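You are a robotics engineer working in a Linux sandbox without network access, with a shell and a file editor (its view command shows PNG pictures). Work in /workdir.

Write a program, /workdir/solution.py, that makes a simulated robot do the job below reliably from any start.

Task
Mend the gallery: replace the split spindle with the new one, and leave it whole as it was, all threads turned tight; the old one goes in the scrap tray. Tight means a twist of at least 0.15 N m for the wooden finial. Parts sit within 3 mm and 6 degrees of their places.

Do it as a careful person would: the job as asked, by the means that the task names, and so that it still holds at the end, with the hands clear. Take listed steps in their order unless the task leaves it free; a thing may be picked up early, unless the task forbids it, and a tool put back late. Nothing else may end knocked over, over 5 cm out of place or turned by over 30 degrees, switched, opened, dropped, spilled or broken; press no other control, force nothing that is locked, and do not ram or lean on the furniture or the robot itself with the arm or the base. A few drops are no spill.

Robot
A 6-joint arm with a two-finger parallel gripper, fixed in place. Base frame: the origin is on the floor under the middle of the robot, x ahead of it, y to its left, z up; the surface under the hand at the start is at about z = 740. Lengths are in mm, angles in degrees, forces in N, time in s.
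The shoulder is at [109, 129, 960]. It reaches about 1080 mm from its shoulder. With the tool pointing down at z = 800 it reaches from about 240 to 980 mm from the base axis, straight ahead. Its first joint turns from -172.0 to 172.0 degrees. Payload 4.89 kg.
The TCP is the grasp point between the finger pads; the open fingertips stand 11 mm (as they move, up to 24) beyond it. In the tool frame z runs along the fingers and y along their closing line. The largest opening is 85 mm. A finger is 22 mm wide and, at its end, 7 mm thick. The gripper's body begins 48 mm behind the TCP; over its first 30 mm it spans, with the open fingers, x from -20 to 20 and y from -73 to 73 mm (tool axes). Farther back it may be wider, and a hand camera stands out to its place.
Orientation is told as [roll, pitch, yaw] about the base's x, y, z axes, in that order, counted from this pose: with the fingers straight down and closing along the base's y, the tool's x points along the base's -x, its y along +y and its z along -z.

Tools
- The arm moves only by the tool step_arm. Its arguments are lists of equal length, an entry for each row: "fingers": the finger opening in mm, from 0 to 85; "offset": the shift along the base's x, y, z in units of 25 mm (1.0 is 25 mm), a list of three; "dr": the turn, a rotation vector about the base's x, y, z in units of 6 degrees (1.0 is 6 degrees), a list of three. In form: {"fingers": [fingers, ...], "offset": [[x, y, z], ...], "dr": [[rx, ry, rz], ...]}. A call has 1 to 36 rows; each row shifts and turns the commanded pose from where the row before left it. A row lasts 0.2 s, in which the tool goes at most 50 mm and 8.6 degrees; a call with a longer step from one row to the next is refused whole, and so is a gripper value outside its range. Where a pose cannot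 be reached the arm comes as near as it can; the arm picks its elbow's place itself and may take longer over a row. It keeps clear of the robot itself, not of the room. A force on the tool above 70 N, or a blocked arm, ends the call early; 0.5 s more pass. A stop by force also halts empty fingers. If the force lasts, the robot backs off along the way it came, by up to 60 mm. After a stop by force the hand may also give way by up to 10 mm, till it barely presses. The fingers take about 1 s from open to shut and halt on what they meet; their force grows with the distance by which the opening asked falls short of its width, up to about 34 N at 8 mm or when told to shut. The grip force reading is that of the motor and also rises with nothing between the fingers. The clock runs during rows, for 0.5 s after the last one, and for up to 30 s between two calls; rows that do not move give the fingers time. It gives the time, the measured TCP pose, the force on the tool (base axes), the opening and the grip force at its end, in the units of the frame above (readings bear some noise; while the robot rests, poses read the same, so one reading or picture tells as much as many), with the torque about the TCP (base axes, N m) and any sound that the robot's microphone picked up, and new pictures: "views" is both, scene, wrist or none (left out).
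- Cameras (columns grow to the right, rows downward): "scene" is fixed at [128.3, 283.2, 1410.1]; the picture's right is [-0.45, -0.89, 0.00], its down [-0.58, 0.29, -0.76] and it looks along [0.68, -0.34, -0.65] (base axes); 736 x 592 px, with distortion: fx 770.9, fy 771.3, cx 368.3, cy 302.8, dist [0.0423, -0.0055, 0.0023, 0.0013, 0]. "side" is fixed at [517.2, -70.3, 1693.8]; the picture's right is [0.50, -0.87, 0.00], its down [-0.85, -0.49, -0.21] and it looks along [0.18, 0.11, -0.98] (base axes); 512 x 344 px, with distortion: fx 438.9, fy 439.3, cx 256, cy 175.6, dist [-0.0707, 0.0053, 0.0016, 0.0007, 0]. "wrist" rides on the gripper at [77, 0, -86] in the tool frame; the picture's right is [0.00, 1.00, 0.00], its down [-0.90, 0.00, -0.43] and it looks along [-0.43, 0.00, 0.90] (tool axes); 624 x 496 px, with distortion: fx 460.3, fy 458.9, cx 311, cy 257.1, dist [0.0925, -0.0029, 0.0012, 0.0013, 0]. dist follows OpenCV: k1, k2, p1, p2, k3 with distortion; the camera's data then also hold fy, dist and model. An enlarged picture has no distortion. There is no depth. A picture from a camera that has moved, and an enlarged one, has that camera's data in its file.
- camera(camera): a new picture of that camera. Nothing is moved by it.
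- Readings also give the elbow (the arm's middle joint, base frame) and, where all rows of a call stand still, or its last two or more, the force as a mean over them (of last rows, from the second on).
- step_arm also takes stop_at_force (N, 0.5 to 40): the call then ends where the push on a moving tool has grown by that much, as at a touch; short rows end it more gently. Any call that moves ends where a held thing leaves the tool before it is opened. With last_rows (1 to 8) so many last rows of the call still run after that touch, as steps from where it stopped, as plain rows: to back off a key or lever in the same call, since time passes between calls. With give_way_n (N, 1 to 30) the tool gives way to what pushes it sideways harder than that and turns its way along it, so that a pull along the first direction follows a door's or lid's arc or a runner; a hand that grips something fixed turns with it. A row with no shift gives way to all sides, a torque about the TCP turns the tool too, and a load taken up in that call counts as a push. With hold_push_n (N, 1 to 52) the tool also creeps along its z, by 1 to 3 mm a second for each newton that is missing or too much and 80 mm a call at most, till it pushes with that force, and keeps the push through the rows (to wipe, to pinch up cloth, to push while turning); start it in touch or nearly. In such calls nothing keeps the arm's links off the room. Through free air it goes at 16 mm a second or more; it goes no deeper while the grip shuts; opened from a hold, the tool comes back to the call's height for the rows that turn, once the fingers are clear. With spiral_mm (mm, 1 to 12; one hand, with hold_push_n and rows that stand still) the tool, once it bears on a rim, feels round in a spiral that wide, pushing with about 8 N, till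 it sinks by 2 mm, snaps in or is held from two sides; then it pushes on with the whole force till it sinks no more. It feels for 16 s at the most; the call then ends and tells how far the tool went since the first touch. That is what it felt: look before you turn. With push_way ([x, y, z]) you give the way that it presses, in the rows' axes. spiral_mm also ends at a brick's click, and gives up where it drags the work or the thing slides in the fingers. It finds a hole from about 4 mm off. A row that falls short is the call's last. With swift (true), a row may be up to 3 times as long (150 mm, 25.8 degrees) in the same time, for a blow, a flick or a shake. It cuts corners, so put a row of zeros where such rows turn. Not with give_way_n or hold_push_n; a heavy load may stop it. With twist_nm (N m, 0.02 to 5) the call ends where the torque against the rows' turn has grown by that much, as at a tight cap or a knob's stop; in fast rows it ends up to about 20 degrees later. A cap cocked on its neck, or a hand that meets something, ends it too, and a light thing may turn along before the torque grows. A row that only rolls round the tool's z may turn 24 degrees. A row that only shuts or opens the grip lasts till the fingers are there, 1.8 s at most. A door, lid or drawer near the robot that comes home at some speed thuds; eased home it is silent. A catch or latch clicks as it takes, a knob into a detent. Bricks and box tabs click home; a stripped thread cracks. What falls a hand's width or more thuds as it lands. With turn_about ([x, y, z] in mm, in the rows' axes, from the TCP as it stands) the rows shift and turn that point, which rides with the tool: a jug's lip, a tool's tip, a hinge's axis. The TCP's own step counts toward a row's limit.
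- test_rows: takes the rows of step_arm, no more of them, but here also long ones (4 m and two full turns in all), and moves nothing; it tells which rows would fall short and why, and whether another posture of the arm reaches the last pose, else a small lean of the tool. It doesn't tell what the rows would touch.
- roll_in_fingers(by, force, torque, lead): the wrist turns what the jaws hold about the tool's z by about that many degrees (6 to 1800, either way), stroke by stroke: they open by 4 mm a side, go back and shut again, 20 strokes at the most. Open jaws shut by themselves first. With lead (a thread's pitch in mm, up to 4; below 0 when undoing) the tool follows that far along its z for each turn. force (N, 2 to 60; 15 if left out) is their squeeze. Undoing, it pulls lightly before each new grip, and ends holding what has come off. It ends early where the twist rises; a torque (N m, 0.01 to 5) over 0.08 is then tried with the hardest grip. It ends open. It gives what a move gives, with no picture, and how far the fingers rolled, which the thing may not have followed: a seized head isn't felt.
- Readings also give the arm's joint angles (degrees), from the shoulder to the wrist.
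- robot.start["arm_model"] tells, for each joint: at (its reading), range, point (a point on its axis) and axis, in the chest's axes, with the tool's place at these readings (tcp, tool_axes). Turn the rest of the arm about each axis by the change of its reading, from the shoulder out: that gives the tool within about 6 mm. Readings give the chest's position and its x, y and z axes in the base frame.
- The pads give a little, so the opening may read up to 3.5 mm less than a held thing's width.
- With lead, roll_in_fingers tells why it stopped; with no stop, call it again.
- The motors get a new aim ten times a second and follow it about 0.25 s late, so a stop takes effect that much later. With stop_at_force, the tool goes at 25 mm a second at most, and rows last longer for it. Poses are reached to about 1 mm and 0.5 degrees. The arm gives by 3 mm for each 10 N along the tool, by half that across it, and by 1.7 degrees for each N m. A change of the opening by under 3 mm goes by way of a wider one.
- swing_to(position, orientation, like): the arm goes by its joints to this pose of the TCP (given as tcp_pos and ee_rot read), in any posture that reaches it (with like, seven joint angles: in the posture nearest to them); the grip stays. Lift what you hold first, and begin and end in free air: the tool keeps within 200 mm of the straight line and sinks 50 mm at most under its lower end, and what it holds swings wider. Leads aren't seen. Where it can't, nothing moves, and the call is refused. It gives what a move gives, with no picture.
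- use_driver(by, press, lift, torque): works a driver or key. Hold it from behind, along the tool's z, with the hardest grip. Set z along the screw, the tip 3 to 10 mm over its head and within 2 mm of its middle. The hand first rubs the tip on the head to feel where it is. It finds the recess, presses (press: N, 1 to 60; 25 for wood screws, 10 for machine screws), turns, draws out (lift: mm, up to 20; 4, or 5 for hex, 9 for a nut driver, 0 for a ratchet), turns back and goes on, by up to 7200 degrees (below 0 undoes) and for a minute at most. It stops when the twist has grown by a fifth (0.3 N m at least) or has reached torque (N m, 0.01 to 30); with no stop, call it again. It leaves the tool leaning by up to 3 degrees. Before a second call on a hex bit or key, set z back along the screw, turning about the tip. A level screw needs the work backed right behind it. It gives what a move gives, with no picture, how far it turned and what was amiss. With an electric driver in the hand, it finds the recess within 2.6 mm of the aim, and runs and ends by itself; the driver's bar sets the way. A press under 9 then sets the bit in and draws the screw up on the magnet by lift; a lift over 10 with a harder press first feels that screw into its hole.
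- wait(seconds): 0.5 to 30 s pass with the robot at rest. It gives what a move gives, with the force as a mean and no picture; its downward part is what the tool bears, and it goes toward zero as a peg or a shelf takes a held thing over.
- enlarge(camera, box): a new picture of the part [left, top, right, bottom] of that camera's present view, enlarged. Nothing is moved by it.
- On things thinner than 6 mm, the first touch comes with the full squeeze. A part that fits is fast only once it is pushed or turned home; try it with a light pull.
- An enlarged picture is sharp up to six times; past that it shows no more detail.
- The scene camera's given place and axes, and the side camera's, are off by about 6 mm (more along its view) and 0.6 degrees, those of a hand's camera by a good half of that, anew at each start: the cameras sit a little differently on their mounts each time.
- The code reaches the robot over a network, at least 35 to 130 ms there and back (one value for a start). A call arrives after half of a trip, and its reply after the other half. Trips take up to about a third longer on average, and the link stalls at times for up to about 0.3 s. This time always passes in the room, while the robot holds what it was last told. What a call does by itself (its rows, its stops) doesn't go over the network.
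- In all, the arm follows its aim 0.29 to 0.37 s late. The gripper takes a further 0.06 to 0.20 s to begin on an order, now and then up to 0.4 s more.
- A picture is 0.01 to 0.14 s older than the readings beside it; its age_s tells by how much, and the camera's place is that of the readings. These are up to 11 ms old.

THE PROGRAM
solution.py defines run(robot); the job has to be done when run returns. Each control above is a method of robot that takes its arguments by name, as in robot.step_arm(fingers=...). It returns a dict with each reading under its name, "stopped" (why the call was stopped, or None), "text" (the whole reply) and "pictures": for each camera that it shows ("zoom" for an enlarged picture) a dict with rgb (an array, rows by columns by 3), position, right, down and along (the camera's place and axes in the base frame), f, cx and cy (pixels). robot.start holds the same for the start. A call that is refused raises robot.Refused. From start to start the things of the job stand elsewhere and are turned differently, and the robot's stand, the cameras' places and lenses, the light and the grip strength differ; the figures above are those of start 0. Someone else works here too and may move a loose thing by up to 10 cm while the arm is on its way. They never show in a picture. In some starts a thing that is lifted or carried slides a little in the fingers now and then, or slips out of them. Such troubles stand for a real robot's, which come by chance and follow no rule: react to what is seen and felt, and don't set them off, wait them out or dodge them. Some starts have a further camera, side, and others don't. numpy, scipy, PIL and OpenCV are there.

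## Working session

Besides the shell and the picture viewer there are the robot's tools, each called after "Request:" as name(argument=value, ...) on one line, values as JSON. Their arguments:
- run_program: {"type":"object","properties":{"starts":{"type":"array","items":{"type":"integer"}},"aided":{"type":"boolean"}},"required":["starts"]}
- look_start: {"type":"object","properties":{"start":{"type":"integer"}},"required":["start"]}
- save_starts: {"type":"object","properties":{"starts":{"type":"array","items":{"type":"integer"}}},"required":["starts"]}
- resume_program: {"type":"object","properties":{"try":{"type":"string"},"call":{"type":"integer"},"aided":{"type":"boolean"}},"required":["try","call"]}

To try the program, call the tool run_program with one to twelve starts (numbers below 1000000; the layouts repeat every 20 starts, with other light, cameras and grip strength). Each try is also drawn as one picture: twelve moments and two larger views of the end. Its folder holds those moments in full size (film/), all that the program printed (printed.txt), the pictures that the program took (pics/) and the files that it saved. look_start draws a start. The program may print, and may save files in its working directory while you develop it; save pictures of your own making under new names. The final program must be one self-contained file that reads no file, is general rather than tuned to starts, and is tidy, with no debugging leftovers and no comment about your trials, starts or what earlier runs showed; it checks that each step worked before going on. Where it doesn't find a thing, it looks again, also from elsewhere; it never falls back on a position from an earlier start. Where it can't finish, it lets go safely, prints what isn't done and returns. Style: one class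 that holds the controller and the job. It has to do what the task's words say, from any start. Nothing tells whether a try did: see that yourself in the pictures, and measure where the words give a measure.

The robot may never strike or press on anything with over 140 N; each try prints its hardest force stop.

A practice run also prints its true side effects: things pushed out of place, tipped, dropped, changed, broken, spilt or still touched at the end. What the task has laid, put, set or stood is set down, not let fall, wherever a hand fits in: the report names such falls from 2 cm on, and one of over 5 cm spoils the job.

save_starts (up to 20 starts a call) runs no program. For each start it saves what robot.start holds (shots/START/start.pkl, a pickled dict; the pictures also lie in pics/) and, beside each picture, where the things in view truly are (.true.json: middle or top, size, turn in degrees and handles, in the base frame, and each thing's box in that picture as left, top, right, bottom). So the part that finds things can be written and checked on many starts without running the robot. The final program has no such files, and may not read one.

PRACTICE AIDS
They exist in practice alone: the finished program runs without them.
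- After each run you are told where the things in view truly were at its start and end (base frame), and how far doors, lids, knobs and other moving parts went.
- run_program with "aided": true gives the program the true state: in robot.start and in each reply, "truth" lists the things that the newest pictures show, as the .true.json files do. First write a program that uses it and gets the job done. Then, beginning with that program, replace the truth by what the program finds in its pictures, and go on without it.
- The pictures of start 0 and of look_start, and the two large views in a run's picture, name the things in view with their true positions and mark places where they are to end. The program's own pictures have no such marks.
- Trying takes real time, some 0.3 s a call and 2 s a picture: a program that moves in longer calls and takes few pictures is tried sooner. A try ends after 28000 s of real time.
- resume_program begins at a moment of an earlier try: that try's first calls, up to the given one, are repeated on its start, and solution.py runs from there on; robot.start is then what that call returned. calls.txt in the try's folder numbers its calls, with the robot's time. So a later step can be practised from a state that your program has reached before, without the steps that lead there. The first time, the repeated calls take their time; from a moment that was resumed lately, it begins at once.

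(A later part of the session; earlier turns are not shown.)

```bash
cd /workdir; cat src/e_job.py
```

```text
    # ---- finding things

    def rough_gallery(self):
        """The gallery's place from the fixed cameras, or else from a sweep with the wrist camera."""
        centres, yaws = around((0, 0, TABLE_Z), 1100, 8), np.arange(0, 180, 4)
        for turn in (0, 30, -30, 60, -60, 90, -90):
            hand = pose(yaw=turn) @ shifted(self.start, max(TABLE_Z + 335 - self.start[2, 3], 0) * UP)
            if not in_reach(self.shoulder, hand):
                continue
            self.move(hand, rest=1)
            frame, quality = max((spot_gallery(view, centres, yaws) for view in [*self.fixed_views(), self.look()]),
                                 key=second)
            if quality > 0.55:
                return frame
        raise RuntimeError("the gallery is not to be seen")

    def survey(self):
        """Find the gallery, calibrate the wrist camera on it and note what stands around."""
        self.fingers = 85.0
        self.move(shifted(self.aim, max(TABLE_Z + 335 - self.aim[2, 3], 0) * UP))
        rough = self.rough_gallery()
        views = []
        for hand in SURVEY:
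            if in_reach(self.shoulder, rough @ hand):
                self.move(rough @ hand, rest=1)
                views.append(self.look())
                if len(views) == 1:
                    rough, quality = spot_gallery(views[0], around(rough[:3, 3], 60, 3),
                                                  bearing(rough[:, 0]) + np.arange(-6, 7, 2))
                    if quality < 0.4:
                        raise RuntimeError("the gallery is not where it seemed to be")
        camera = views[0].pose
        gallery, share = fit(views, GALLERY, rough, (10, 10, 3, 0, 0, 2), (24, 12, 6, 3, 2.5),
                             mount_spread=(5, 5, 10, 0.6, 0.6, 0.6))
        if share < 0.7:
            raise RuntimeError("the views of the gallery disagree")
        self.mount = self.mount @ inv(camera) @ views[0].pose
        self.gallery = gallery
        self.take_stock(self.split_slot(views))
        self.table = self.map_table(views + list(self.views_of([apply(gallery, (250, -100, 0))], 300)))
        self.find_spare(views[:1])
        self.insist_on_tray()
        self.tray_home = self.tray[:3, 3]

    def spindle_shades(self, views):
        """How light each slot's spindle is, compared with the others."""
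        shades = []
        for x in SLOTS:
            points = apply(self.gallery, lattice((x - 3.5, x + 3.5), [0], SLOT_Z + np.r_[26:44:2, 66:74:2]))
            values = np.concatenate([sample(np.where(view.hidden, np.nan, view.light), project(view, points), np.nan)
                                     for view in views if view.pose[2, 2] > -0.6])
            shades.append(np.nanmedian(values))
        return np.array(shades) - np.median(shades)

    def split_slot(self, views):
        shades = self.spindle_shades(views)
        if not shades.min() < -0.4:
            raise RuntimeError("no spindle looks split")
        return SLOTS[shades.argmin()]

    def take_stock(self, slot):
        gallery = self.gallery
        self.finials = [new_part(f"{side} finial", FINIAL_KIND, gallery @ pose((x, 0, FINIAL_Z)))
                        for side, x in zip(("left", "right"), POSTS)]
        self.rail = new_part("hand rail", RAIL_KIND, gallery @ pose((0, 0, RAIL_Z)))
        self.old = new_part("split spindle", SPINDLE_KIND, gallery @ pose((slot, 0, SLOT_Z)), dark=True)
        self.new = new_part("new spindle", SPINDLE_KIND, self.old.home)
        self.new.state = "lost"
        self.parts = self.finials + [self.rail, self.old, self.new]
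        sound = [placed(SPINDLE, pose((x, 0, SLOT_Z))) for x in SLOTS if x != slot]
        self.fixed_wood = placed(FRAME + sum(sound, []), gallery)
        bodies, pegs = [shape[:-3] for shape in sound], [shape[-2:] for shape in sound]
        self.fixtures = [bounds(shape, gallery) for shape in bodies + pegs + [
            block((-156, 156), (-42, 42), (0, 10)), block((-146, 146), (-19, 19), (0, 30)),
            *(block((x - 11, x + 11), (-11, 11), (0, RAIL_Z)) for x in POSTS),
            *(block((x - 3, x + 3), (-3, 3), (0, STUD_TOP)) for x in POSTS)]]

    def map_table(self, views):
        """The outline of the table in front of the gallery, and which of its cells are bare."""
        xs, ys = np.arange(-400, 600, 5.0), np.arange(-400, 60, 5.0)
        points = apply(self.gallery, lattice(xs, ys, [0]))
        bare = np.any([sample(bare_table(view, self.gallery), project(view, points)) > 0.9
                       for view in views if view.pose[2, 2] < -0.7], 0).reshape(len(xs), len(ys))
        wide = cv2.morphologyEx(bare.astype(np.uint8), cv2.MORPH_OPEN, np.ones((8, 8), np.uint8))
        if wide.sum() < 200:
            raise RuntimeError("no free table is to be seen")
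        return cv2.convexHull(points[wide.ravel() > 0, :2].astype(np.float32))

    def on_table(self, points):
        """How far within the outline of the table all the points lie."""
        return min(cv2.pointPolygonTest(self.table, point[:2].tolist(), True) for point in points)

    def find_spare(self, views):
        self.locate(self.new, views)
        x, y, z = self.new.pose[:3, 3]
        if tilt_of(self.new.pose) < 12:
            self.fixtures.append(bounds(block((-28, 28), (-28, 28), (0, z - TABLE_Z + TENON)),
                                        pose((x, y, TABLE_Z), bearing(self.gallery[:, 0]))))

    def tray_places(self):
        """Where to look for the tray, and from how high: where it was, where it seems to be, everywhere."""
        if self.tray is not None:
            yield self.tray[:3, 3], 190
        for view in self.fixed_views():
            yield spot_tray(view, self.gallery)[0][:3, 3], 260
        for point in self.sweep(self.hand()[:3, 3]):
            yield point, 260

    def find_tray(self):
        """Bring the tray's pose up to date; True if it was seen."""
        for point, height in self.tray_places():
            for _ in range(3):
                view = next(self.views_of([point], height), None)
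                if view is None:
                    break
                if self.held is not None:
                    view.hidden |= grown(silhouette(view, self.held.shape, self.held.pose), 8)
                frame, quality = spot_tray(view, self.gallery)
                if quality < 0.42:
                    break
                if norm(frame[:3, 3] - point) < 30:
                    self.tray = frame
                    return True
                point = frame[:3, 3]
        return False

    def insist_on_tray(self):
        if not self.find_tray():
            raise RuntimeError("the scrap tray is not to be seen")

    def locate(self, part, seen=()):
        """Find a loose part: at its last known place first, then all over the work place.

        Where that fails, it may lie at a place on record for another part, so those are checked.
        """
        last = apply(part.pose, part.middle)
        others = self.wood_around(part)
        on_end = part.shape is RAIL and abs(part.pose[2, 0]) > 0.9
        if part.state == "loose" and (on_end or self.measure(part, part.pose, others)):
            return
        if not seen and norm((part.pose - part.home)[:2, 3]) < 40 and self.measure(part, part.home, others):
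            return
        part.state, unlikely = "lost", []
        for view in chain(seen, self.views_of([last] + self.sweep(last), 290)):
            for quality, guess in spot(view_for(part, view), part, others)[:3]:
                if self.on_table([apply(guess, part.middle)]) < -15:
                    unlikely.append((quality, guess))
                elif self.measure(part, guess, others):
                    return
        if any(self.measure(part, guess, others) for _, guess in sorted(unlikely, key=first)[:-5:-1]):
            return
        for other in self.parts:
            if other.state == "loose" and not self.measure(other, other.pose, self.wood_around(other)):
                other.state = "lost"
        raise RuntimeError(f"the {part.name} is not to be seen")

    def judge(self, part, views, start, others):
        """How well a part fits the views when it starts from a pose and has to rest on something, and where."""
        frame, share = fit(views, part.shape, start, (8, 8, 8, 8, 8, 8), (14, 8, 4, 2.5), others)
        cover = np.median([overlap(view, part.shape, frame, others) for view in views])
        lowest = apply(frame, np.vstack(part.shape))[:, 2].min() - TABLE_Z
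        borne = lowest < 12 or distance(apply(frame, part.filling), self.obstacles(but=part)) < 8
        return min(share, cover + 0.2) * (borne and lowest > -6), frame

    def measure(self, part, guess, others):
        """Fit a part to views from above a guess; True if it is there."""
        views = [view_for(part, view) for view in self.views_of([apply(guess, part.middle)], 200, TRIPOD)]
        if len(views) < 2:
            return False
        starts = [guess] + [frame for view in views[1:] for _, frame in spot(view, part, others)[:1]]
        quality, frame = best = max((self.judge(part, views, start, others) for start in starts), key=first)
        if quality < 0.97:
            heading = bearing(frame[:, 0 if part.shape is RAIL else 2])
            starts = [shifted(posture, apply(frame, part.middle) * (1, 1, 0)) for posture in postures(part, heading)]
            quality, frame = max(best, *(self.judge(part, views, start, others) for start in starts), key=first)
        if quality < 0.72:
            return False
        if tilt_of(frame) < 5:
            frame = fit(views, part.shape, pose(frame[:3, 3], bearing(frame[:, 0])), (3, 3, 2, 0, 0, 2),
                        (3, 2.5), others)[0]
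        if part.shape is RAIL:
            face_up, face_down = sorted((frame, frame @ pose((0, 0, 14), roll=180)), key=tilt_of)
            depths = np.array([hole_depth(view, face_up, x) for view in views for x in SLOTS])
            frame = face_down if np.sum(depths > 0.3) > np.sum(depths < 0.3) else face_up
            frame = frame @ pose(yaw=180 * (frame[:3, 0] @ part.pose[:3, 0] < 0))
        part.pose, part.state = frame, "loose"
        return True

    # ---- taking and setting down

    def come_down(self, part, hand, width, play=PLAY):
        """Bring the open fingers round a part, the last stretch by feel, and see that it is still there.

        A part that seemed gone, but was then measured at the same place, is taken to be there.
        A pose that the hand is kept from stays on record as blocked.
        """
        self.span = width
        self.set_fingers(width + play)
        self.travel(backed(hand, 45), rest=1)
        place = apply(part.pose, part.middle)
        unsure = part.state == "loose" and norm(place - part.missed_at) > 4
        gone = unsure and overlap(view_for(part, self.look()), part.shape, part.pose, self.wood_around(part)) < 0.5
        if not gone:
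            self.move(backed(hand, 25), 10)
            self.blocked.append(hand)
            self.move(hand, 5, stop_at_force=8)
            self.blocked.pop()
        if unsure and not gone and part.shape is RAIL and tilt_of(part.pose) < 12 and place[2] < TABLE_Z + 50:
            view = self.look()
            gone = any(max(hole_depth(view, part.pose, x + off) for off in (-2, 0, 2)) < 0.27 for x in POSTS)
        if gone:
            part.state, part.missed_at = "lost", place
            raise RuntimeError(f"the {part.name} has been moved")

    def close_on(self, part):
        self.set_fingers(0)
        if self.reading["grasp_force"] < 15:
            self.set_fingers(0)
        if abs(self.reading["opening"] - self.span) > 3.5:
            self.open_fingers()
            raise RuntimeError(f"the fingers missed the {part.name}")

    def hold(self, part, hand):
        self.held, self.in_hand, part.state = part, inv(hand), "held"

    def best_grip(self, part):
        """The most useful way to take a part that has room, and the fingers' play; None if there is none."""
        behind = apply(inv(self.gallery) @ part.pose, part.middle)[1] > 0
        for foot in (45, 70, 100, 140) if behind else (45,):
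            boxes = self.obstacles(but=part) + self.leaflet(foot)
            for ways, play in product(grips(part, part.pose), (PLAY, TIGHT_PLAY)):
                best = (2.0, None)
                for frame, grip in ways:
                    gap = self.clearance(frame @ grip.hand, grip.width + play, boxes)
                    if gap > best[0] and self.clearance(frame @ grip.hand, grip.width, boxes, backs=[0]) > 0:
                        best = (gap, (frame, grip, play))
                    if best[0] > 6:
                        break
                if best[1] is not None:
                    return best[1]
        return None

    def pick(self, part, frame, grip, play):
        self.come_down(part, frame @ grip.hand, grip.width, play)
        self.close_on(part)
        felt = (inv(frame @ grip.hand) @ self.hand())[:3, 3]
        self.hold(part, grip.hand @ pose(felt * (1, 0, 1)))
        self.move(backed(self.aim, TENON + 5 if part.shape is SPINDLE else 25), 4, stop_at_force=15)

    def stroke(self, hand, depth, shift, lift=0):
        """Lower the shut fingers to a pose and on by feel, lift them off what they met, and push."""
        self.set_fingers(0)
        self.travel(shifted(hand, 25 * UP))
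        if self.touch(25 + depth, 2, 1.5) and lift:
            self.rise(lift, 3)
        self.send(self.way(self.aim, shifted(self.aim, shift), 3), stop_at_force=12)
        self.move(shifted(self.aim, -2 * shift / norm(shift)), 3)
        self.rise(40, 8)

    def ways_out(self, part, boxes):
        """Level shifts that would bring a part into the open, each after the room that it gains."""
        filling = apply(part.pose, part.filling)
        room = distance(filling, boxes)
        for heading in bearing(self.gallery[:, 0]) + np.arange(0, 360, 15):
            way = pose(yaw=heading)[:3, 0]
            gain, length = max((min(2 * distance(filling + length / 2 * way, boxes),
                                    distance(filling + length * way, boxes)) - room, length)
                               for length in (10, 16, 23, 30, 45))
            if gain > 2 and self.on_table(apply(part.pose, corners_of(part.shape)) + 2 * length * way) > 0:
                yield gain, length * way

    def draw_out(self, part):
        """Draw a part out of a tight place with the tip of the shut fingers, from behind it or from on top."""
        boxes, options = self.obstacles(but=part) + self.leaflet(70), []
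        tips = list(product((True, False), (0, 12, 25, 40), ((0, 11), (180, 11), (90, 7), (-90, 7))))
        for gain, shift in self.ways_out(part, boxes):
            ahead = pose(apply(part.pose, part.middle), bearing(shift))
            local = apply(inv(ahead) @ part.pose, part.filling)
            rear, _, top = np.abs(local[np.abs(local[:, 1]) < 12]).max(0)
            for behind, lean, (turn, half) in tips:
< truncated lines 281-337 >
...me[0]) / 2 + np.abs(spots[:, 1] - (-80 if part.shape is RAIL else -130))
        ranked = sorted((cost + extra, k, turn) for k, cost in enumerate(costs) for turn, extra in turns)
        frames = {turn: resting(part, facing + turn, *rest) for turn, _ in turns}
        corners, boxes = corners_of(part.shape), self.obstacles(but=part) + self.leaflet()
        taken = taken + boxes + [bounds(block(*((-size, size) for size in TRAY_SIZE)), self.tray)]
        best = (0, None)
        for _, k, turn in ranked:
            frame = shifted(frames[turn], apply(self.gallery, spots[k]) * (1, 1, 0))
            room = self.on_table(apply(frame, corners)) + (6 if part.shape is RAIL else -11)
            if room > best[0]:
                room = min(room, distance(apply(frame, part.filling), taken))
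            if room > best[0]:
                room = min(room, 1.4 * self.clearance(shifted(frame @ grip, 2 * UP), opening, boxes, sink=8))
            if room > 14 and any(self.clearance(spun @ again.hand, opening, boxes, laden=False) > 8
                                 for spun, again in next(grips(part, frame))[:4]):
                return frame
            best = max(best, (min(room, 14), frame), key=first)
        return best[1]

    def park(self, part, keep_free=()):
        """Set the held part down on a free bit of table."""
        taken = list(keep_free)
        if part is not self.rail and self.rail.state == "placed" and self.new.state != "placed":
            grip = next(grips(self.rail, self.rail.pose))[0][1]
            kept = self.parking_place(self.rail, grip.hand, grip.width + PLAY, [])
            if kept is not None:
                taken += [bounds(block((-132, 132), (-20, 20), (0, 14)), kept),
                          bounds(block((-70, 0), (-50, 50), (0, 14)), kept)]
        for _ in range(4):
            frame = self.parking_place(part, inv(self.in_hand), self.span + PLAY, taken)
            if frame is None:
                break
            self.travel(shifted(frame @ inv(self.in_hand), 40 * UP), rest=1)
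            self.check_grip()
            hand = frame @ inv(self.in_hand)
            self.move(shifted(hand, 35 * UP), 15)
            if self.touch(55, 3) and self.hand()[2, 3] < hand[2, 3] + 16:
                return self.let_go()
            self.rise(hand[2, 3] + 50 - self.aim[2, 3])
            taken.append(bounds(part.shape, frame))
        raise RuntimeError(f"there is no place to set the {part.name} down")

    def make_room(self, part):
        """Shift the tray or set aside a loose part if it hems this one in, or else draw this one out."""
        points = apply(part.pose, part.filling)
        if self.push_tray(part):
            return
        for other in self.parts:
            gap = distance(points, [bounds(other.shape, other.pose)])
            if other is not part and other.state == "loose" and gap < 35:
                self.locate(other)
                way = self.best_grip(other)
                if way is not None:
                    self.pick(other, *way)
                    self.park(other, [bounds([corners_of(part.shape) + by for by in (-40, 40)], part.pose)])
                    return
        self.draw_out(part)

    def held_well(self, part):
        """Whether the present grip lets a part go where it belongs."""
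        grip = inv(self.in_hand)
        if part.shape is FINIAL:
            return tilt_of(grip) < 3 and norm(grip[:2, 3]) < 1.5
        if part.shape is RAIL:
            return tilt_of(grip) < 8 and abs(grip[0, 3]) < 70
        return 35 < tilt_of(grip) < 145 if part.dark else tilt_of(grip) < 55 and grip[2, 3] > 70

    def fetch(self, part):
        """Get a part into the hand; if need be, set it down and take it anew till it is held well."""
        if self.held is not None and self.held is not part:
            self.park(self.held)
        for _ in range(8):
            if part.state != "held":
                self.find_tray()
                if part.state == "placed" and part.shape is FINIAL:
                    return self.unscrew(part)
                if part.state != "placed":
                    self.locate(part)
                way = self.best_grip(part)
                if way is None:
                    self.make_room(part)
                    continue
                self.pick(part, *way)
                self.check_grip()
            if self.held_well(part):
                return None
            self.park(part)
        raise RuntimeError(f"the {part.name} can't be taken the right way")

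    # ---- the threads

    def over_post(self, finial, height, roll):
        return hand_at(self.shoulder, finial.home[:3, 3] + height * UP, UP, roll)

    def comes_free(self):
        """Pull lightly on the gripped finial; if the thread holds it, go back."""
        start = self.aim.copy()
        for lift in (3, 2, 2, 3):
            self.send([shifted(self.aim, lift * UP)] * 3)
            if self.force()[2] < -3.5:
                self.move(start, 5)
                return False
        return True

    def strong_roll(self, **options):
        reply = self.robot.roll_in_fingers(**options)
        self.fingers = float(np.clip(reply["opening"], 0, 85))
        self.note(reply, 0.5, np.ones(6, bool))
        return reply["stopped"] or ""

    def unscrew(self, finial):
        height = 29 + THREAD_TURNS * THREAD_PITCH
        start = self.over_post(finial, height, STROKE / 2)
        self.come_down(finial, start, finial.width)
        turns = 0.0
        for _ in range(14):
            self.close_on(finial)
            before = self.hand()[2, 3]
            self.roll(STROKE)
            followed = self.hand()[2, 3] - before > 0.4 * THREAD_PITCH
            if self.comes_free():
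                self.hold(finial, pose((0, 0, 29)))
                return self.rise(12, 6)
            turns += followed * STROKE / 360
            self.open_fingers()
            if turns == 0:
                self.roll(-STROKE / 2)
                self.strong_roll(by=-60, force=60, lead=-THREAD_PITCH)
                self.open_fingers()
                self.move(start)
            else:
                self.roll(-STROKE)
        raise RuntimeError(f"the {finial.name} doesn't come off")

    def start_thread(self, finial):
        """Set the held finial on its stud and turn it until the thread holds it."""
        above = self.over_post(finial, inv(self.in_hand)[2, 3] + STUD_TOP - FINIAL_Z + 14, -STROKE / 2)
        self.travel(shifted(above, 8 * UP))
        for spiral in (3, 4, 5):
            self.move(above, 4)
            if not self.touch(20, 4):
                break
            self.press(6, spiral)
            self.roll(-STROKE + 20, 20, hold_push_n=5)
            if not self.comes_free():
                self.held, finial.state, finial.pose = None, "placed", finial.home
                return
            self.rise(8, 4)
        self.rise(15, 4)
        self.park(finial)
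        raise RuntimeError(f"the thread of the {finial.name} doesn't catch")

    def screw_on(self, finial):
        self.fetch(finial)
        self.start_thread(finial)
        start = self.over_post(finial, 29 + THREAD_TURNS * THREAD_PITCH, -STROKE / 2)
        for _ in range(10):
            self.open_fingers()
            self.roll(roll_of(self.shoulder, self.aim) + STROKE / 2)
            if norm(self.aim[:3, 3] - start[:3, 3]) > 0.3:
                self.move(start, 2)
            self.close_on(finial)
            if self.roll(-STROKE, twist_nm=0.08):
                break
        self.open_fingers()
        self.roll(roll_of(self.shoulder, self.aim))
        self.move(self.over_post(finial, 30, 0), 3)
        if not any("twist" in self.strong_roll(by=360, force=20, torque=TIGHT, lead=THREAD_PITCH) for _ in range(3)):
            raise RuntimeError(f"the {finial.name} doesn't come tight")
        self.set_fingers(40)
        self.rise(45, 15)
        self.check_home(finial)

    # ---- the steps

    def front_views(self, xs):
        return [self.look_from(self.gallery @ pose((x, -100, 150), 90, -45)) for x in xs]

    def check_home(self, part):
        """See that a part sits in its place in the gallery."""
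        x = apply(inv(self.gallery), part.home[:3, 3])[0]
        views = self.front_views((-70, 70) if part.shape is RAIL else (x - 40, x + 40))
        frame, share = fit(views, part.shape, part.home, (3, 3, 4, 0, 3, 0), (12, 6, 3, 2.5),
                           self.wood_around(part), self.gallery)
        corners = corners_of(part.shape)
        off = apply(frame, corners) - apply(part.home, corners)
        if share < 0.5 or norm(off, axis=1).max() > 3 or off[:, 2].max() > 1.5:
            if part.shape is not FINIAL:
                part.state = "lost"
            raise RuntimeError(f"the {part.name} doesn't sit in its place")
        part.pose, part.state = part.home, "placed"

    def take_off(self, part):
        self.fetch(part)
        self.park(part)

    def in_tray(self, part):
        self.locate(part)
        self.insist_on_tray()
        return np.all(np.abs(apply(inv(self.tray) @ part.pose, [(0, 0, 0), (0, 0, 92)])) < TRAY_SIZE)

    def scrap(self, part):
        """Lay the split spindle in the tray, unless it is seen to lie there."""
        if part.state == "loose" and self.in_tray(part):
            return
        self.fetch(part)
        self.insist_on_tray()
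        grip, boxes = inv(self.in_hand), self.obstacles() + self.leaflet()
        front, options = bearing(-self.gallery[:, 1]), []
        for turn in (-90, 90):
            for skew in (0, 12, -12, 24, -24):
                for back in (0, 10, -10):
                    for pitch in (90, 75, 105):
                        yaw = bearing(self.tray[:, 0]) + turn + skew
                        frame = pose(self.tray[:3, 3], yaw, pitch) @ pose((0, 0, -46 - back))
                        low = apply(frame, part.filling)[:, 2].min()
                        frame = shifted(frame, (TABLE_Z + TRAY_FLOOR + 5 - low) * UP)
                        gap = self.clearance(frame @ grip, self.span + PLAY, boxes)
                        options.append((min(gap, 12) - abs(wrap(yaw - front)) / 90 - abs(90 - pitch) / 3, gap, frame))
        _, gap, frame = max(options, key=first)
        if gap <= 0:
            raise RuntimeError("there is no room to reach into the tray")
        self.travel(shifted(frame @ grip, 45 * UP))
        self.move(shifted(frame @ grip, 25 * UP), 10)
        if not self.touch(40, 3) or self.hand()[2, 3] > (frame @ grip)[2, 3] + 8:
            raise RuntimeError("the tray's floor is not where it was seen")
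        self.let_go()
        if not self.in_tray(part):
            raise RuntimeError("the split spindle isn't in the tray")

    def take_out(self, part):
        """Scrap the split spindle; once it is out of its hole, the repair can go on even if that fails."""
        self.attempt(f"lay the {part.name} in the tray", self.scrap, part)
        if norm((part.pose - part.home)[:3, 3]) < 5:
            raise RuntimeError(f"the {part.name} is still in its place")

    def set_in(self, part, spiral):
        """Lower the held part into its place by feel; True if it went all the way, else it is lifted again."""
        grip, boxes = inv(self.in_hand), self.obstacles(but=part) + self.leaflet()
        depth, turns = (TENON, (90, 75, 105, 0, 180)) if part.shape is SPINDLE else (STUD_TOP - RAIL_Z, (0, 180))
        frame = next((frame for frame in (part.home @ pose(yaw=turn) for turn in turns)
                      if in_reach(self.shoulder, frame @ grip)
                      and distance(hand_points(self.shoulder, frame @ grip, self.span + PLAY), boxes) > 0), None)
        if frame is None:
            raise RuntimeError(f"there is no room to set the {part.name} in")
        self.travel(shifted(frame @ grip, (depth + 25) * UP), rest=1)
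        self.check_grip()
        hand = frame @ inv(self.in_hand)
        self.move(shifted(hand, (depth + 12) * UP), 4)
        self.touch(depth + 20, 5)
        for _ in range(2):
            if self.hand()[2, 3] > hand[2, 3] + 3:
                self.press(8, spiral)
        off = (self.hand() - hand)[:3, 3]
        if off[2] < 4 and norm(off[:2]) < spiral + 2:
            self.send([self.aim] * 5, hold_push_n=6, push_way=[0, 0, -1])
            return True
        self.rise(depth + 25 - off[2], 4)
        return False

    def put_home(self, part):
        """Set the new spindle in its hole, or the hand rail on its studs."""
        for spiral in (3, 5, 7):
            self.fetch(part)
            if self.set_in(part, spiral):
                self.let_go()
                return self.check_home(part)
        self.park(part)
        raise RuntimeError(f"the {part.name} doesn't go in")

    # ---- the whole

    def back_off(self):
        """After a trouble: free the fingers if they carry nothing, and go up a little."""
        try:
            if self.held is None:
                self.set_fingers(min(max(self.reading["opening"] + 12, 26), 85))
            if self.aim[2, 3] < TABLE_Z + 200:
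                self.rise(40, 5, stop_at_force=20)
        except (RuntimeError, self.robot.Refused) as trouble:
            print(f"While backing off: {trouble}")

    def attempt(self, name, step, *arguments):
        for _ in range(5):
            try:
                step(*arguments)
                return True
            except (RuntimeError, self.robot.Refused) as trouble:
                print(f"{name}: {trouble}")
                self.back_off()
        return False

    def withdraw(self):
        if self.held is not None and not self.attempt("Empty the hand", self.park, self.held) and self.held is not None:
            self.touch(self.aim[2, 3] - TABLE_Z, 3)
            self.let_go()
        self.look_from(self.gallery @ SURVEY[0])

    def mend(self):
        if not self.attempt("Find the things", self.survey):
            print("Not done: nothing was changed, as the things weren't found.")
            return
        chain_of_steps = [(f"take off the {part.name}", self.take_off, part) for part in self.finials + [self.rail]]
        chain_of_steps += [("take out the split spindle", self.take_out, self.old),
                           ("set the new spindle in", self.put_home, self.new),
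                           ("put the hand rail back", self.put_home, self.rail)]
        last_steps = [(f"screw on the {part.name}", self.screw_on, part) for part in self.finials]
        last_steps += [("have the split spindle in the tray", self.scrap, self.old)]
        while chain_of_steps and self.attempt(*chain_of_steps[0]):
            chain_of_steps.pop(0)
        undone = chain_of_steps + [step for step in last_steps if chain_of_steps or not self.attempt(*step)]
        self.attempt("Withdraw", self.withdraw)
        print("Not done: " + "; ".join(step[0] for step in undone) if undone else "The gallery is mended.")


def run(robot):
    GalleryMender(robot).mend()
```

```bash
cd /workdir; sed -n 268,345p src/e_job.py; cat dev/lib.py dev/sub.py dev/t_leaf.py dev/t_case.py
```

```text
                               for length in (10, 16, 23, 30, 45))
            if gain > 2 and self.on_table(apply(part.pose, corners_of(part.shape)) + 2 * length * way) > 0:
                yield gain, length * way

    def draw_out(self, part):
        """Draw a part out of a tight place with the tip of the shut fingers, from behind it or from on top."""
        boxes, options = self.obstacles(but=part) + self.leaflet(70), []
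        tips = list(product((True, False), (0, 12, 25, 40), ((0, 11), (180, 11), (90, 7), (-90, 7))))
        for gain, shift in self.ways_out(part, boxes):
            ahead = pose(apply(part.pose, part.middle), bearing(shift))
            local = apply(inv(ahead) @ part.pose, part.filling)
            rear, _, top = np.abs(local[np.abs(local[:, 1]) < 12]).max(0)
            for behind, lean, (turn, half) in tips:
                edge = (-rear - 3, 0, top - 4) if behind else (7, 0, top - 1)
                hand = ahead @ pose(edge, pitch=lean) @ pose((-half, 0, fingertip(0)), turn)
                if all(self.clearance(shifted(hand, by), 0, boxes) > 1 for by in (STILL, shift)):
                    options.append((min(gain, 30) + 12 * behind - lean / 6, hand, top - 4, shift, 3 * behind))
        if not options:
            raise RuntimeError(f"there is no room to take the {part.name}")
        self.stroke(*max(options, key=first)[1:])

    def push_tray(self, part):
        """Push the tray a little away from a part, from inside; True if there was room for that."""
        points, box = apply(part.pose, part.filling), [bounds(TRAY, self.tray)]
        if distance(points, box) > 20 or distance([apply(part.pose, part.middle)], box) == 0:
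            return False
        boxes, options = self.obstacles(tray=False) + self.leaflet(), []
        for side, length, turn in product(range(4), (35, 22), (90, -90, 0, 180)):
            ahead, reach, across = self.tray @ pose(yaw=90 * side), TRAY_SIZE[side % 2], TRAY_SIZE[1 - side % 2]
            shift = length * ahead[:3, 0]
            moved = shifted(self.tray, shift)
            gain = distance(points, [bounds(TRAY, moved)]) - distance(points, box)
            swept = apply(ahead, solid((reach + 4, reach + length), (-across, across), (2, 26), 8))
            hand = ahead @ pose((reach - 11 - (7 if turn % 180 else 11), 0, 14 + fingertip(0)), turn)
            push = shift + 2 * ahead[:3, 0]
            if (gain > 5 and norm(moved[:3, 3] - self.tray_home) < TRAY_LEEWAY and self.on_table([moved[:3, 3]]) > 30
                    and distance(swept, boxes) > 1
                    and all(self.clearance(shifted(hand, by), 0, boxes) > 3 for by in (STILL, push))):
                options.append((gain + turn % 180 / 90, hand, 0, push))
        if options:
            self.stroke(*max(options, key=first)[1:])
        return bool(options)

    def check_grip(self):
        """See whether the held part has clearly sunk or tipped between the fingers, and allow for it."""
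        part, hand = self.held, self.hand()
        spread = (0, 1, 6, 0, 4, 0) if part.shape is RAIL else (1.5, 1, 6, 0, 3, 0)
        frame, share = fit([view_for(part, self.look())], part.shape, part.pose, spread, (16, 8, 4, 3),
                           self.wood_around(part), hand)
        ends = apply(frame, corners_of(part.shape)) - apply(part.pose, corners_of(part.shape))
        if share > 0.6 and (ends[:, 2].mean() < -3 or norm(ends, axis=1).max() > 10):
            part.pose, self.in_hand = frame, inv(hand) @ frame

    def let_go(self):
        part, self.held = self.held, None
        part.state = "loose"
        self.open_fingers()
        self.rise(45, 12)

    def parking_place(self, part, grip, opening, taken):
        """The best pose at which a part can rest in front of the gallery and be taken again, or None."""
        facing, home = bearing(self.gallery[:, 0]), apply(inv(self.gallery), part.home[:3, 3])
        rest = next((rest for rest in part.rests if tilt_of(resting(part, 0, *rest) @ grip) < MOST_LEAN - 3), (0, 0))
        if part.shape is RAIL:
            facing += 180 * round(wrap(bearing(part.pose[:, 0]) - facing) / 180)
            turns = [(turn, abs(turn) / (4 if rest[0] else 1)) for turn in range(-180, 180, 10)]
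        else:
            turns = [((-90 if rest[0] else 90) + turn, abs(turn) / 9) for turn in range(-180, 180, 45)]
        spots = lattice(np.arange(-160, 400, 10), np.arange(-180, -50, 10), [0])
        costs = np.abs(spots[:, 0] - home[0]) / 2 + np.abs(spots[:, 1] - (-80 if part.shape is RAIL else -130))
        ranked = sorted((cost + extra, k, turn) for k, cost in enumerate(costs) for turn, extra in turns)
        frames = {turn: resting(part, facing + turn, *rest) for turn, _ in turns}
        corners, boxes = corners_of(part.shape), self.obstacles(but=part) + self.leaflet()
        taken = taken + boxes + [bounds(block(*((-size, size) for size in TRAY_SIZE)), self.tray)]
        best = (0, None)
        for _, k, turn in ranked:
            frame = shifted(frames[turn], apply(self.gallery, spots[k]) * (1, 1, 0))
            room = self.on_table(apply(frame, corners)) + (6 if part.shape is RAIL else -11)
import sys,glob,json,pickle,types,time,os
import numpy as np, cv2
src=''.join(open(f).read() for f in sorted(glob.glob('/workdir/src/[a-z]_*.py')))
S=types.ModuleType('S'); exec(compile(src,'S','exec'),S.__dict__)
np.set_printoptions(suppress=True,precision=2,linewidth=170)
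def truth(s):
    al=[]
    for f in glob.glob(f'/workdir/shots/{s%20}/pics/*.true.json')+glob.glob(f'/workdir/shots/{s%20+20}/pics/*.true.json'): al+=json.load(open(f))['things']
    rail=[t for t in al if t['name']=='gallery hand rail'][0]
    R=S.pose(yaw=rail['yaw']); ab=S.apply(S.inv(R),rail['centre'])
    ab=np.array([round((ab[0]-20)/50)*50+20,round((ab[1]-5)/50)*50+5,740])
    G=R@S.pose(ab)
    t=[t for t in al if t['name']=='scrap tray' and 'top' in t][0]
    return G,S.pose(t['top'][:2]+[740],t['yaw'])
def draw(view,shape,frame,scale=1,img=None,col=(0,255,0)):
    im=np.clip(view.rgb[:,:,::-1]*1.4,0,255).astype(np.uint8).copy() if img is None else img
    if img is None: im=cv2.resize(im,None,fx=scale,fy=scale,interpolation=cv2.INTER_CUBIC)
    p,n=S.outline(view,shape,frame,view.hidden)
    for q in S.project(view,S.apply(frame,p)):
        cv2.circle(im,tuple(np.round(((q+.5)*scale-.5)*8).astype(int).tolist()),4,col,-1,shift=3)
    return im
def grid(ims,nc,out='/workdir/m.png'):
    H=max(i.shape[0] for i in ims);W=max(i.shape[1] for i in ims)
    M=np.zeros((H*((len(ims)+nc-1)//nc),W*nc,3),np.uint8)
    for k,i in enumerate(ims): M[k//nc*H:k//nc*H+i.shape[0],k%nc*W:k%nc*W+i.shape[1]]=i
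    cv2.imwrite(out,M)
def load_views(d):
    out,pics=pickle.load(open(d+'/views.pkl','rb')); V=[]
    for p,h,o in out:
        M0=S.inv(out[0][1])@S.camera_of(out[0][0]); v=S.make_view(p,h@M0); v.hidden|=S.silhouette(v,S.finger_shape(o),h); v.hand=h; V.append(v)
    return V
def six(T):
    from scipy.spatial.transform import Rotation
    return np.concatenate([T[:3,3],Rotation.from_matrix(T[:3,:3]).as_rotvec(degrees=True)])
def load(run,n):
    """view, state, truth of picture n of a debug run"""
    f=f'/workdir/runs/{run}/v{n:03d}'
    p,cam,st,tr=pickle.load(open(f+'.pkl','rb')); p=dict(p,rgb=cv2.imread(f+'.png')[:,:,::-1].copy())
    r=st['reading']; a,b,c=r['ee_rot']; hand=S.pose(r['tcp_pos'],c,b,a)
    if cam=='wrist':
        v=S.make_view(p,hand@st['mount']); v.hidden|=S.silhouette(v,S.finger_shape(r['opening']),hand)
    else: v=S.make_view(p,S.camera_of(p))
    v.hand=hand; v.cam=cam
    return v,st,tr
def heat(a,lo,hi):
    return cv2.applyColorMap(np.clip((a-lo)/(hi-lo)*255,0,255).astype(np.uint8),cv2.COLORMAP_TURBO)
def mender(st):
    m=S.GalleryMender.__new__(S.GalleryMender); m.__dict__.update(st); m.blocked=st.get("blocked",[]); m.span=st.get('span',0)
    if m.gallery is not None and st['parts']:
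        old=m.fixtures; m.take_stock(-36); m.fixtures+=[b for b in old if abs(b.high[0]-28)<.01]
        for p,d in zip(m.parts,st['parts']): p.pose,p.state=d['pose'],d['state']
        m.held=next((p for p in m.parts if p.name==st['held']),None)
    return m
def loc(m,T):
    L=S.inv(m.gallery)@T
    return f"{L[:3,3].round(1)} y{S.bearing(L[:,0]):.1f} t{S.tilt_of(L):.1f}"
def sub(f,pairs):
    f='/workdir/'+f
    s=open(f).read()
    for a,b in pairs:
        if isinstance(a,tuple):
            i=s.index(a[0]); j=s.index(a[1],i) if a[1] else len(s); s=s[:i]+b+s[j:]
        else:
            assert a in s,a
            s=s.replace(a,b)
    open(f,'w').write(s)
import sys; sys.path.insert(0,'/workdir/dev')
from lib import *
from multiprocessing import Pool
def job(d):
    run=d.split('/')[-1]
    fs=sorted(glob.glob(d+'/v*.pkl'))
    _,st,_=load(run,int(fs[14][-7:-4])); G=st['gallery']
    L=None; views=[]
    for f in fs[:9]+fs[-1:]:
        v,s,tr=load(run,int(f[-7:-4]))
        for t in tr or []:
            if 'leaf' in t['name']: L=t
        if v.cam=='wrist' and np.linalg.norm((S.inv(G)@v.hand-S.SURVEY[0])[:3,3])<40: v.pose=v.hand@st['mount']; views.append(v)
    if not L or not views: return run+' none'
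    T=S.pose(L['centre'][:2]+[740],L['yaw'])@S.pose((0,-92,0))
    t=time.process_time(); q,F=S.spot_leaflet(views[0],G); E=S.inv(T)@F
    return f"{run} q={q:.2f} du={E[0,3]:.0f} dv={E[1,3]:.1f} yaw={S.bearing(E[:,0]):.1f} cpu={time.process_time()-t:.1f}"
ds=[d for r in sys.argv[1].split(',') for d in sorted(glob.glob(f'/workdir/runs/{r}_*'))]
with Pool(2) as p: print('\n'.join(p.map(job,ds)))
from lib import *
from t_plan import plan
run,n,name=sys.argv[1],int(sys.argv[2]),sys.argv[3]
v,st,tr=load(run,n); m=mender(st)
tr=load(run,int(sys.argv[4]))[2] if len(sys.argv)>4 else tr
T=[t for t in tr if t['name']=='scrap tray' and 'centre' in t][0]; m.tray=S.pose(T['centre'][:2]+[740],T['yaw'])
p=[q for q in m.parts if q.name==name][0]; print(loc(m,p.pose),p.state); p.state='loose'
t=time.time(); print(plan(m,p),time.time()-t)
```

```bash
cd /workdir; cat dev/debug.py; cat dev/inject.py; cat dev/ev.sh dev/g.sh; ls runs | tail -30
```

```text
# ---- development hooks
import pickle, time, traceback, builtins
_log=open('log.txt','w')
def print(*a):
    builtins.print(*a,file=_log,flush=True)
    if str(a[0]).startswith(('Not done','The gallery is')): builtins.print(*a)
np.set_printoptions(suppress=True, precision=1, linewidth=200)
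def _loc(m,T):
    if m.gallery is None: return T[:3,3].round(1)
    L=inv(m.gallery)@T
    return f"{L[:3,3].round(1)} y{bearing(L[:,0]):.1f} t{tilt_of(L):.1f}"
def _wrap(name,show=None):
    f=getattr(GalleryMender,name)
    def g(m,*a,**k):
        d=getattr(m,'_d',0); m._d=d+1
        nm=[getattr(x,'name',x if isinstance(x,(int,float,str)) else '') for x in a]
        t=time.process_time()
        try:
            r=f(m,*a,**k)
        except Exception as e:
            print(' '*d+f"!{name}{nm} t={m.reading['time']} call={getattr(m,'_n',0)} hand={_loc(m,m.hand())} o={m.reading['opening']} F={m.force()} {e!r}"); raise
        finally: m._d=d
        print(' '*d+f"{name}{nm} t={m.reading['time']} call={getattr(m,'_n',0)} hand={_loc(m,m.hand())} o={m.reading['opening']} F={m.force()} r={str(r)[:60] if r is not None else ''} {show(m,*a) if show else ''} cpu={time.process_time()-t:.1f}")
        return r
    setattr(GalleryMender,name,g)
_pp=lambda m,p=None,*a: f"pose={_loc(m,(p or m.held).pose)} {(p or m.held).state}"
for n in 'make_room draw_out touch press comes_free strong_roll let_go unscrew start_thread screw_on scrap put_home set_in park'.split(): _wrap(n)
for n in 'measure locate pick check_home check_grip'.split(): _wrap(n,_pp)
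_wrap('find_tray',lambda m:_loc(m,m.tray))
_wrap('survey',lambda m:f"G={m.gallery[:3,3]} {bearing(m.gallery[:,0]):.2f} mount={m.mount[:3,3]} table={apply(inv(m.gallery),np.c_[m.table[:,0],np.full(len(m.table),740)]).min(0)}")
_roll=GalleryMender.roll
def roll(m,by,*a,**k):
    z=m.hand()[2,3]; r=_roll(m,by,*a,**k)
    if m.fingers==0: print(f"     roll {by:.0f} dz={m.hand()[2,3]-z:.1f} F={m.force()} T={m.reading['ft_torque'][2]} j6={m.reading['joint angles'][6]} {(r or '')[:60]}")
    return r
GalleryMender.roll=roll
_fit=fit
def fit(views,shape,start,spread,*a,**k):
    r=_fit(views,shape,start,spread,*a,**k)
    if len(views)>1 or (a and a[0][0]==16): print(f"      fit share={r[1]:.2f} moved={apply(r[0],middle(shape))-apply(start,middle(shape))} turn={turn_between(start,r[0])}")
    return r
_hd=hole_depth
def hole_depth(v,r,x):
    d=_hd(v,r,x)
    if d==d: print(f"      hole {x} {d:.2f}")
    return d
class _Robot:
    def __init__(s,r): s._r=r; s.start=r.start; s.Refused=r.Refused; s.m=None; s.k=0; s.truth=None
    def __getattr__(s,n):
        f=getattr(s._r,n)
        def g(**k):
            s.m._n=getattr(s.m,'_n',0)+1
            r=f(**k)
            if n=='camera':
                m=s.m; p=dict(r['pictures'][k['camera']]); rgb=p.pop('rgb')
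                name=f"v{m._n:03d}"; cv2.imwrite(name+'.png',rgb[:,:,::-1])
                st={a:b for a,b in vars(m).items() if a!='robot'}
                st=dict(st,parts=[dict(vars(q),shape=None,filling=None) for q in m.parts],held=m.held and m.held.name,finials=None,rail=None,old=None,new=None,fixed_wood=None)
                pickle.dump((p,k['camera'],st,r.get('truth')),open(name+'.pkl','wb'))
                if r.get('truth') and m.held is not None:
                    c=apply(m.held.pose,middle(m.held.shape))
                    T=[t for t in r['truth'] if 'centre' in t and norm(np.array(t['centre'])-c)<20]
                    for t in T: print('      held truth',t['name'],(np.array(t['centre'])-c)@m.hand()[:3,:3],t['tilt'],round(tilt_of(m.held.pose)))
            elif r.get('stopped') and 'as much as was asked' not in r['stopped']: print('      STOP',n,r['stopped'][:150])
            if 'sound' in r or 'heard' in r.get('text',''): print('      SOUND',[l for l in r['text'].split('\n') if 'sound' in l or 'heard' in l])
            return r
        return g
def run(robot):
    r=_Robot(robot); r.m=GalleryMender(r); r.m.mend()


# ---- slip injection (practice only)
import random
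_rng=random.Random(int(time.time()*1000)%100000)
INJ=dict(plan={},rows=0)
_send=GalleryMender.send
def send(m,poses,**o):
    key=(getattr(m,'_step',None))
    if m.held is None or 'hold_push_n' in o or key not in INJ['plan']: return _send(m,poses,**o)
    # distance-or-time budget
    prev=m.aim
    for k,p in enumerate(poses):
        d=norm(p[:3,3]-prev[:3,3]); prev=p
        INJ['plan'][key]-=(min(d,8)+d/4) if d>0.3 and apply(p@m.in_hand,m.held.middle)[2]>TABLE_Z+MINH else 0
        if INJ['plan'][key]<=0:
            del INJ['plan'][key]
            rows=[m.aim]+poses[:k+2]
            sh=np.array([b[:3,3]-a[:3,3] for a,b in zip(rows,rows[1:])]); tu=np.array([turn_between(a,b) for a,b in zip(rows,rows[1:])])
            f=[0.0 if i<k-1 else m.span+10 for i in range(len(sh))]
            if len(f)<3: f+=[m.span+10]*2; sh=np.vstack([sh,np.zeros((2,3))]); tu=np.vstack([tu,np.zeros((2,3))])
            f,sh,tu=f[-36:],sh[-36:],tu[-36:]
            oo={a:b for a,b in o.items() if a=='stop_at_force'}
            print(f"INJECT {key} at part {_loc(m,p@m.in_hand)}")
            r=m.robot.step_arm(fingers=f,offset=(sh/25).round(5).tolist(),dr=(tu/6).round(5).tolist(),**oo)
            r=m.robot.wait(seconds=1.5)
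            m.aim=rows[-1].copy(); r=dict(r,stopped='the held thing left the tool'); m.fingers=m.span+10
            m.note(r,0.5,np.ones(6,bool))
    return _send(m,poses,**o)
GalleryMender.send=send
_attempt=GalleryMender.attempt
BUDGET={'take off the left finial':300,'take off the right finial':300,'take off the hand rail':230,'lay the split spindle in the tray':330,
 'set the new spindle in':260,'put the hand rail back':260,'screw on the left finial':260,'screw on the right finial':260}
def attempt(m,name,step,*a):
    m._step=name
    if name in BUDGET and getattr(m,'_seen',None)==name: return _attempt(m,name,step,*a)
    m._seen=name
    if name in BUDGET and name in WHICH: INJ['plan'][name]=_rng.uniform(5,BUDGET[name]*SCALE)
    ok=_attempt(m,name,step,*a)
    print(f"STEP {name} {'ok' if ok else 'FAILED'}")
    if not ok and name in BUDGET and GO_ON:
        try:
            if m.held is not None: m.park(m.held)
        except RuntimeError: return False
        return True if GO_ON else ok
    return ok and name!=LAST
GalleryMender.attempt=attempt
WHICH=set(BUDGET); GO_ON=False; LAST=None; MINH=90; SCALE=0.4
_locate=GalleryMender.locate
def locate(m,part,seen=()):
    lost=part.state=='lost' and not seen
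    n0=getattr(m,'_n',0)
    try: _locate(m,part,seen)
    finally:
        if lost:
            import glob
            T={}
            for f in sorted(glob.glob('v*.pkl')):
                if int(f[1:-4])>n0:
                    for t in pickle.load(open(f,'rb'))[3] or []:
                        if 'centre' in t and (('finial' in t['name'])==('finial' in part.name)) and (('rail' in t['name'])==('rail' in part.name)) and (('split' in t['name'])==('split' in part.name)):
                            c=apply(inv(m.gallery),t['centre'])
                            if t['name']=='spindle' and abs(c[1])<2 and t['tilt']<4 and abs(c[0]+36)>5: continue
                            T[tuple(np.round(c/15))]=f"{c.round(0)} tilt{t['tilt']} yaw{wrap(t.get('yaw',0)-bearing(m.gallery[:,0])):.0f}"
            print(f"LANDED {part.name} calls {n0}-{m._n} truth {list(T.values())} found {part.state} mid {apply(inv(m.gallery)@part.pose,middle(part.shape)).round(0)} t{tilt_of(part.pose):.0f}")
GalleryMender.locate=locate
#!/bin/sh
# events of a run
for d in /workdir/runs/$1_start*; do f=$d/log.txt; [ -f $f ] || f=$d/printed.txt; echo "== $(basename $d) $(tail -1 $d/printed.txt | cut -c1-100)"; grep -E '^ *!|SOUND|left the tool|MOVED' $f | sed 's/ F=\[[^]]*\]//; s/RuntimeError//' | cut -c1-190 | head -${2:-8}; done
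#!/bin/sh
grep -v -e 'fit share' -e 'measure\[' -e 'hole ' -e 'held truth' /workdir/runs/$1/log.txt | sed 's/ F=\[[^]]*\]//; s/\.\([] ]\)/\1/g; s/  */ /g; s/cpu=.*//; s/t=[0-9.]* //; s/RuntimeError//; s/np.float64//; s/, '"''"'//g' | cut -c1-${2:-150}
022_start409
022_start412
022_start416
022_start417
023_start402
024_start409
025_start421
025_start422
025_start429
025_start432
025_start436
025_start437
025_start442
025_start449
026_start422
027_start0
028_start501
028_start502
028_start504
028_start505
028_start509
028_start510
028_start511
028_start513
028_start514
028_start515
028_start516
028_start519
029_start513
030_start513
```

```bash
cd /workdir; cat solution.py | tail -60; cat runs/030_start513/printed.txt | cut -c1-220 | head -60; cat runs/029_start513/printed.txt | cut -c1-220 | head -40
```

```text
import numpy as np
def run(robot):
    def show(tag):
        r=robot.wait(seconds=0.5); t=robot.camera(camera='scene')['truth']
        rail=[x for x in t if 'rail' in x['name']]
        print(tag,r['tcp_pos'],r['ee_rot'],r.get('mean force') or r['force'],r['ft_torque'],[(x['centre'],x['tilt']) for x in rail])
    def go(d,n,**k):
        r=robot.step_arm(fingers=[0]*n,offset=[(np.array(d)/25/n).tolist()]*n,dr=[[0,0,0]]*n,**k)
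        if r['stopped']: print('  STOP',r['stopped'][:80])
    show('start')
    go((-2.5,0,0),2); show('side')
    go((0,0,16),8,give_way_n=1.5); show(16)
    go((0,0,16),8,give_way_n=1.5); show(32)
    go((0,0,16),8,give_way_n=1.5); show(48)
start [336.8, 655.5, 867.1] [0.1, 0.0, -0.2] [0.08, -1.07, 0.1] [-0.04, 0.0, -0.01] [([370.0, 655.0, 848.0], 0)]
side [336.2, 655.6, 866.8] [0.0, -0.1, -0.2] [4.85, -2.88, 0.26] [-0.07, 0.06, -0.01] [([370.0, 655.0, 848.0], 0)]
16 [337.2, 655.1, 882.1] [1.1, 2.0, -0.1] [0.75, -0.25, -0.58] [0.04, 0.0, 0.02] [([370.0, 655.0, 862.0], 2)]
32 [336.7, 654.7, 898.7] [1.1, 1.9, -0.1] [-0.05, 0.07, -0.53] [0.01, 0.03, 0.03] [([370.0, 655.0, 879.0], 2)]
48 [336.8, 654.8, 914.8] [1.1, 1.9, -0.1] [-0.11, 0.07, -0.67] [-0.02, 0.05, 0.0] [([370.0, 655.0, 895.0], 2)]
start [336.8, 655.5, 867.1] [0.1, 0.0, -0.2] [0.08, -1.07, 0.1] [-0.04, 0.0, -0.01] [([370.0, 655.0, 848.0], 0)]
side [336.2, 655.6, 866.8] [0.0, -0.1, -0.2] [4.85, -2.89, 0.26] [-0.07, 0.07, -0.01] [([370.0, 655.0, 848.0], 0)]
8 [336.3, 655.6, 872.8] [-0.1, 0.0, -0.1] [7.29, -3.74, -3.91] [-0.02, 0.01, 0.08] [([370.0, 655.0, 853.0], 1)]
16 [336.8, 656.2, 882.3] [0.1, 0.1, -0.3] [5.94, -0.47, -2.47] [-0.01, 0.09, -0.04] [([370.0, 656.0, 860.0], 5)]
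24 [337.4, 656.3, 889.6] [0.1, -0.2, -0.3] [9.41, -0.12, -3.13] [-0.03, -0.02, -0.04] [([371.0, 656.0, 866.0], 7)]
32 [338.2, 655.9, 896.6] [0.1, -0.2, -0.3] [10.23, -0.05, -4.7] [0.0, -0.02, -0.03] [([372.0, 656.0, 871.0], 10)]
40 [338.8, 655.0, 902.5] [0.1, -0.3, -0.1] [11.75, 0.64, -6.49] [0.02, -0.11, 0.12] [([373.0, 655.0, 876.0], 12)]
48 [339.7, 655.4, 908.5] [0.0, -0.5, -0.2] [14.46, 0.3, -11.89] [0.04, -0.18, 0.05] [([373.0, 655.0, 880.0], 14)]
```

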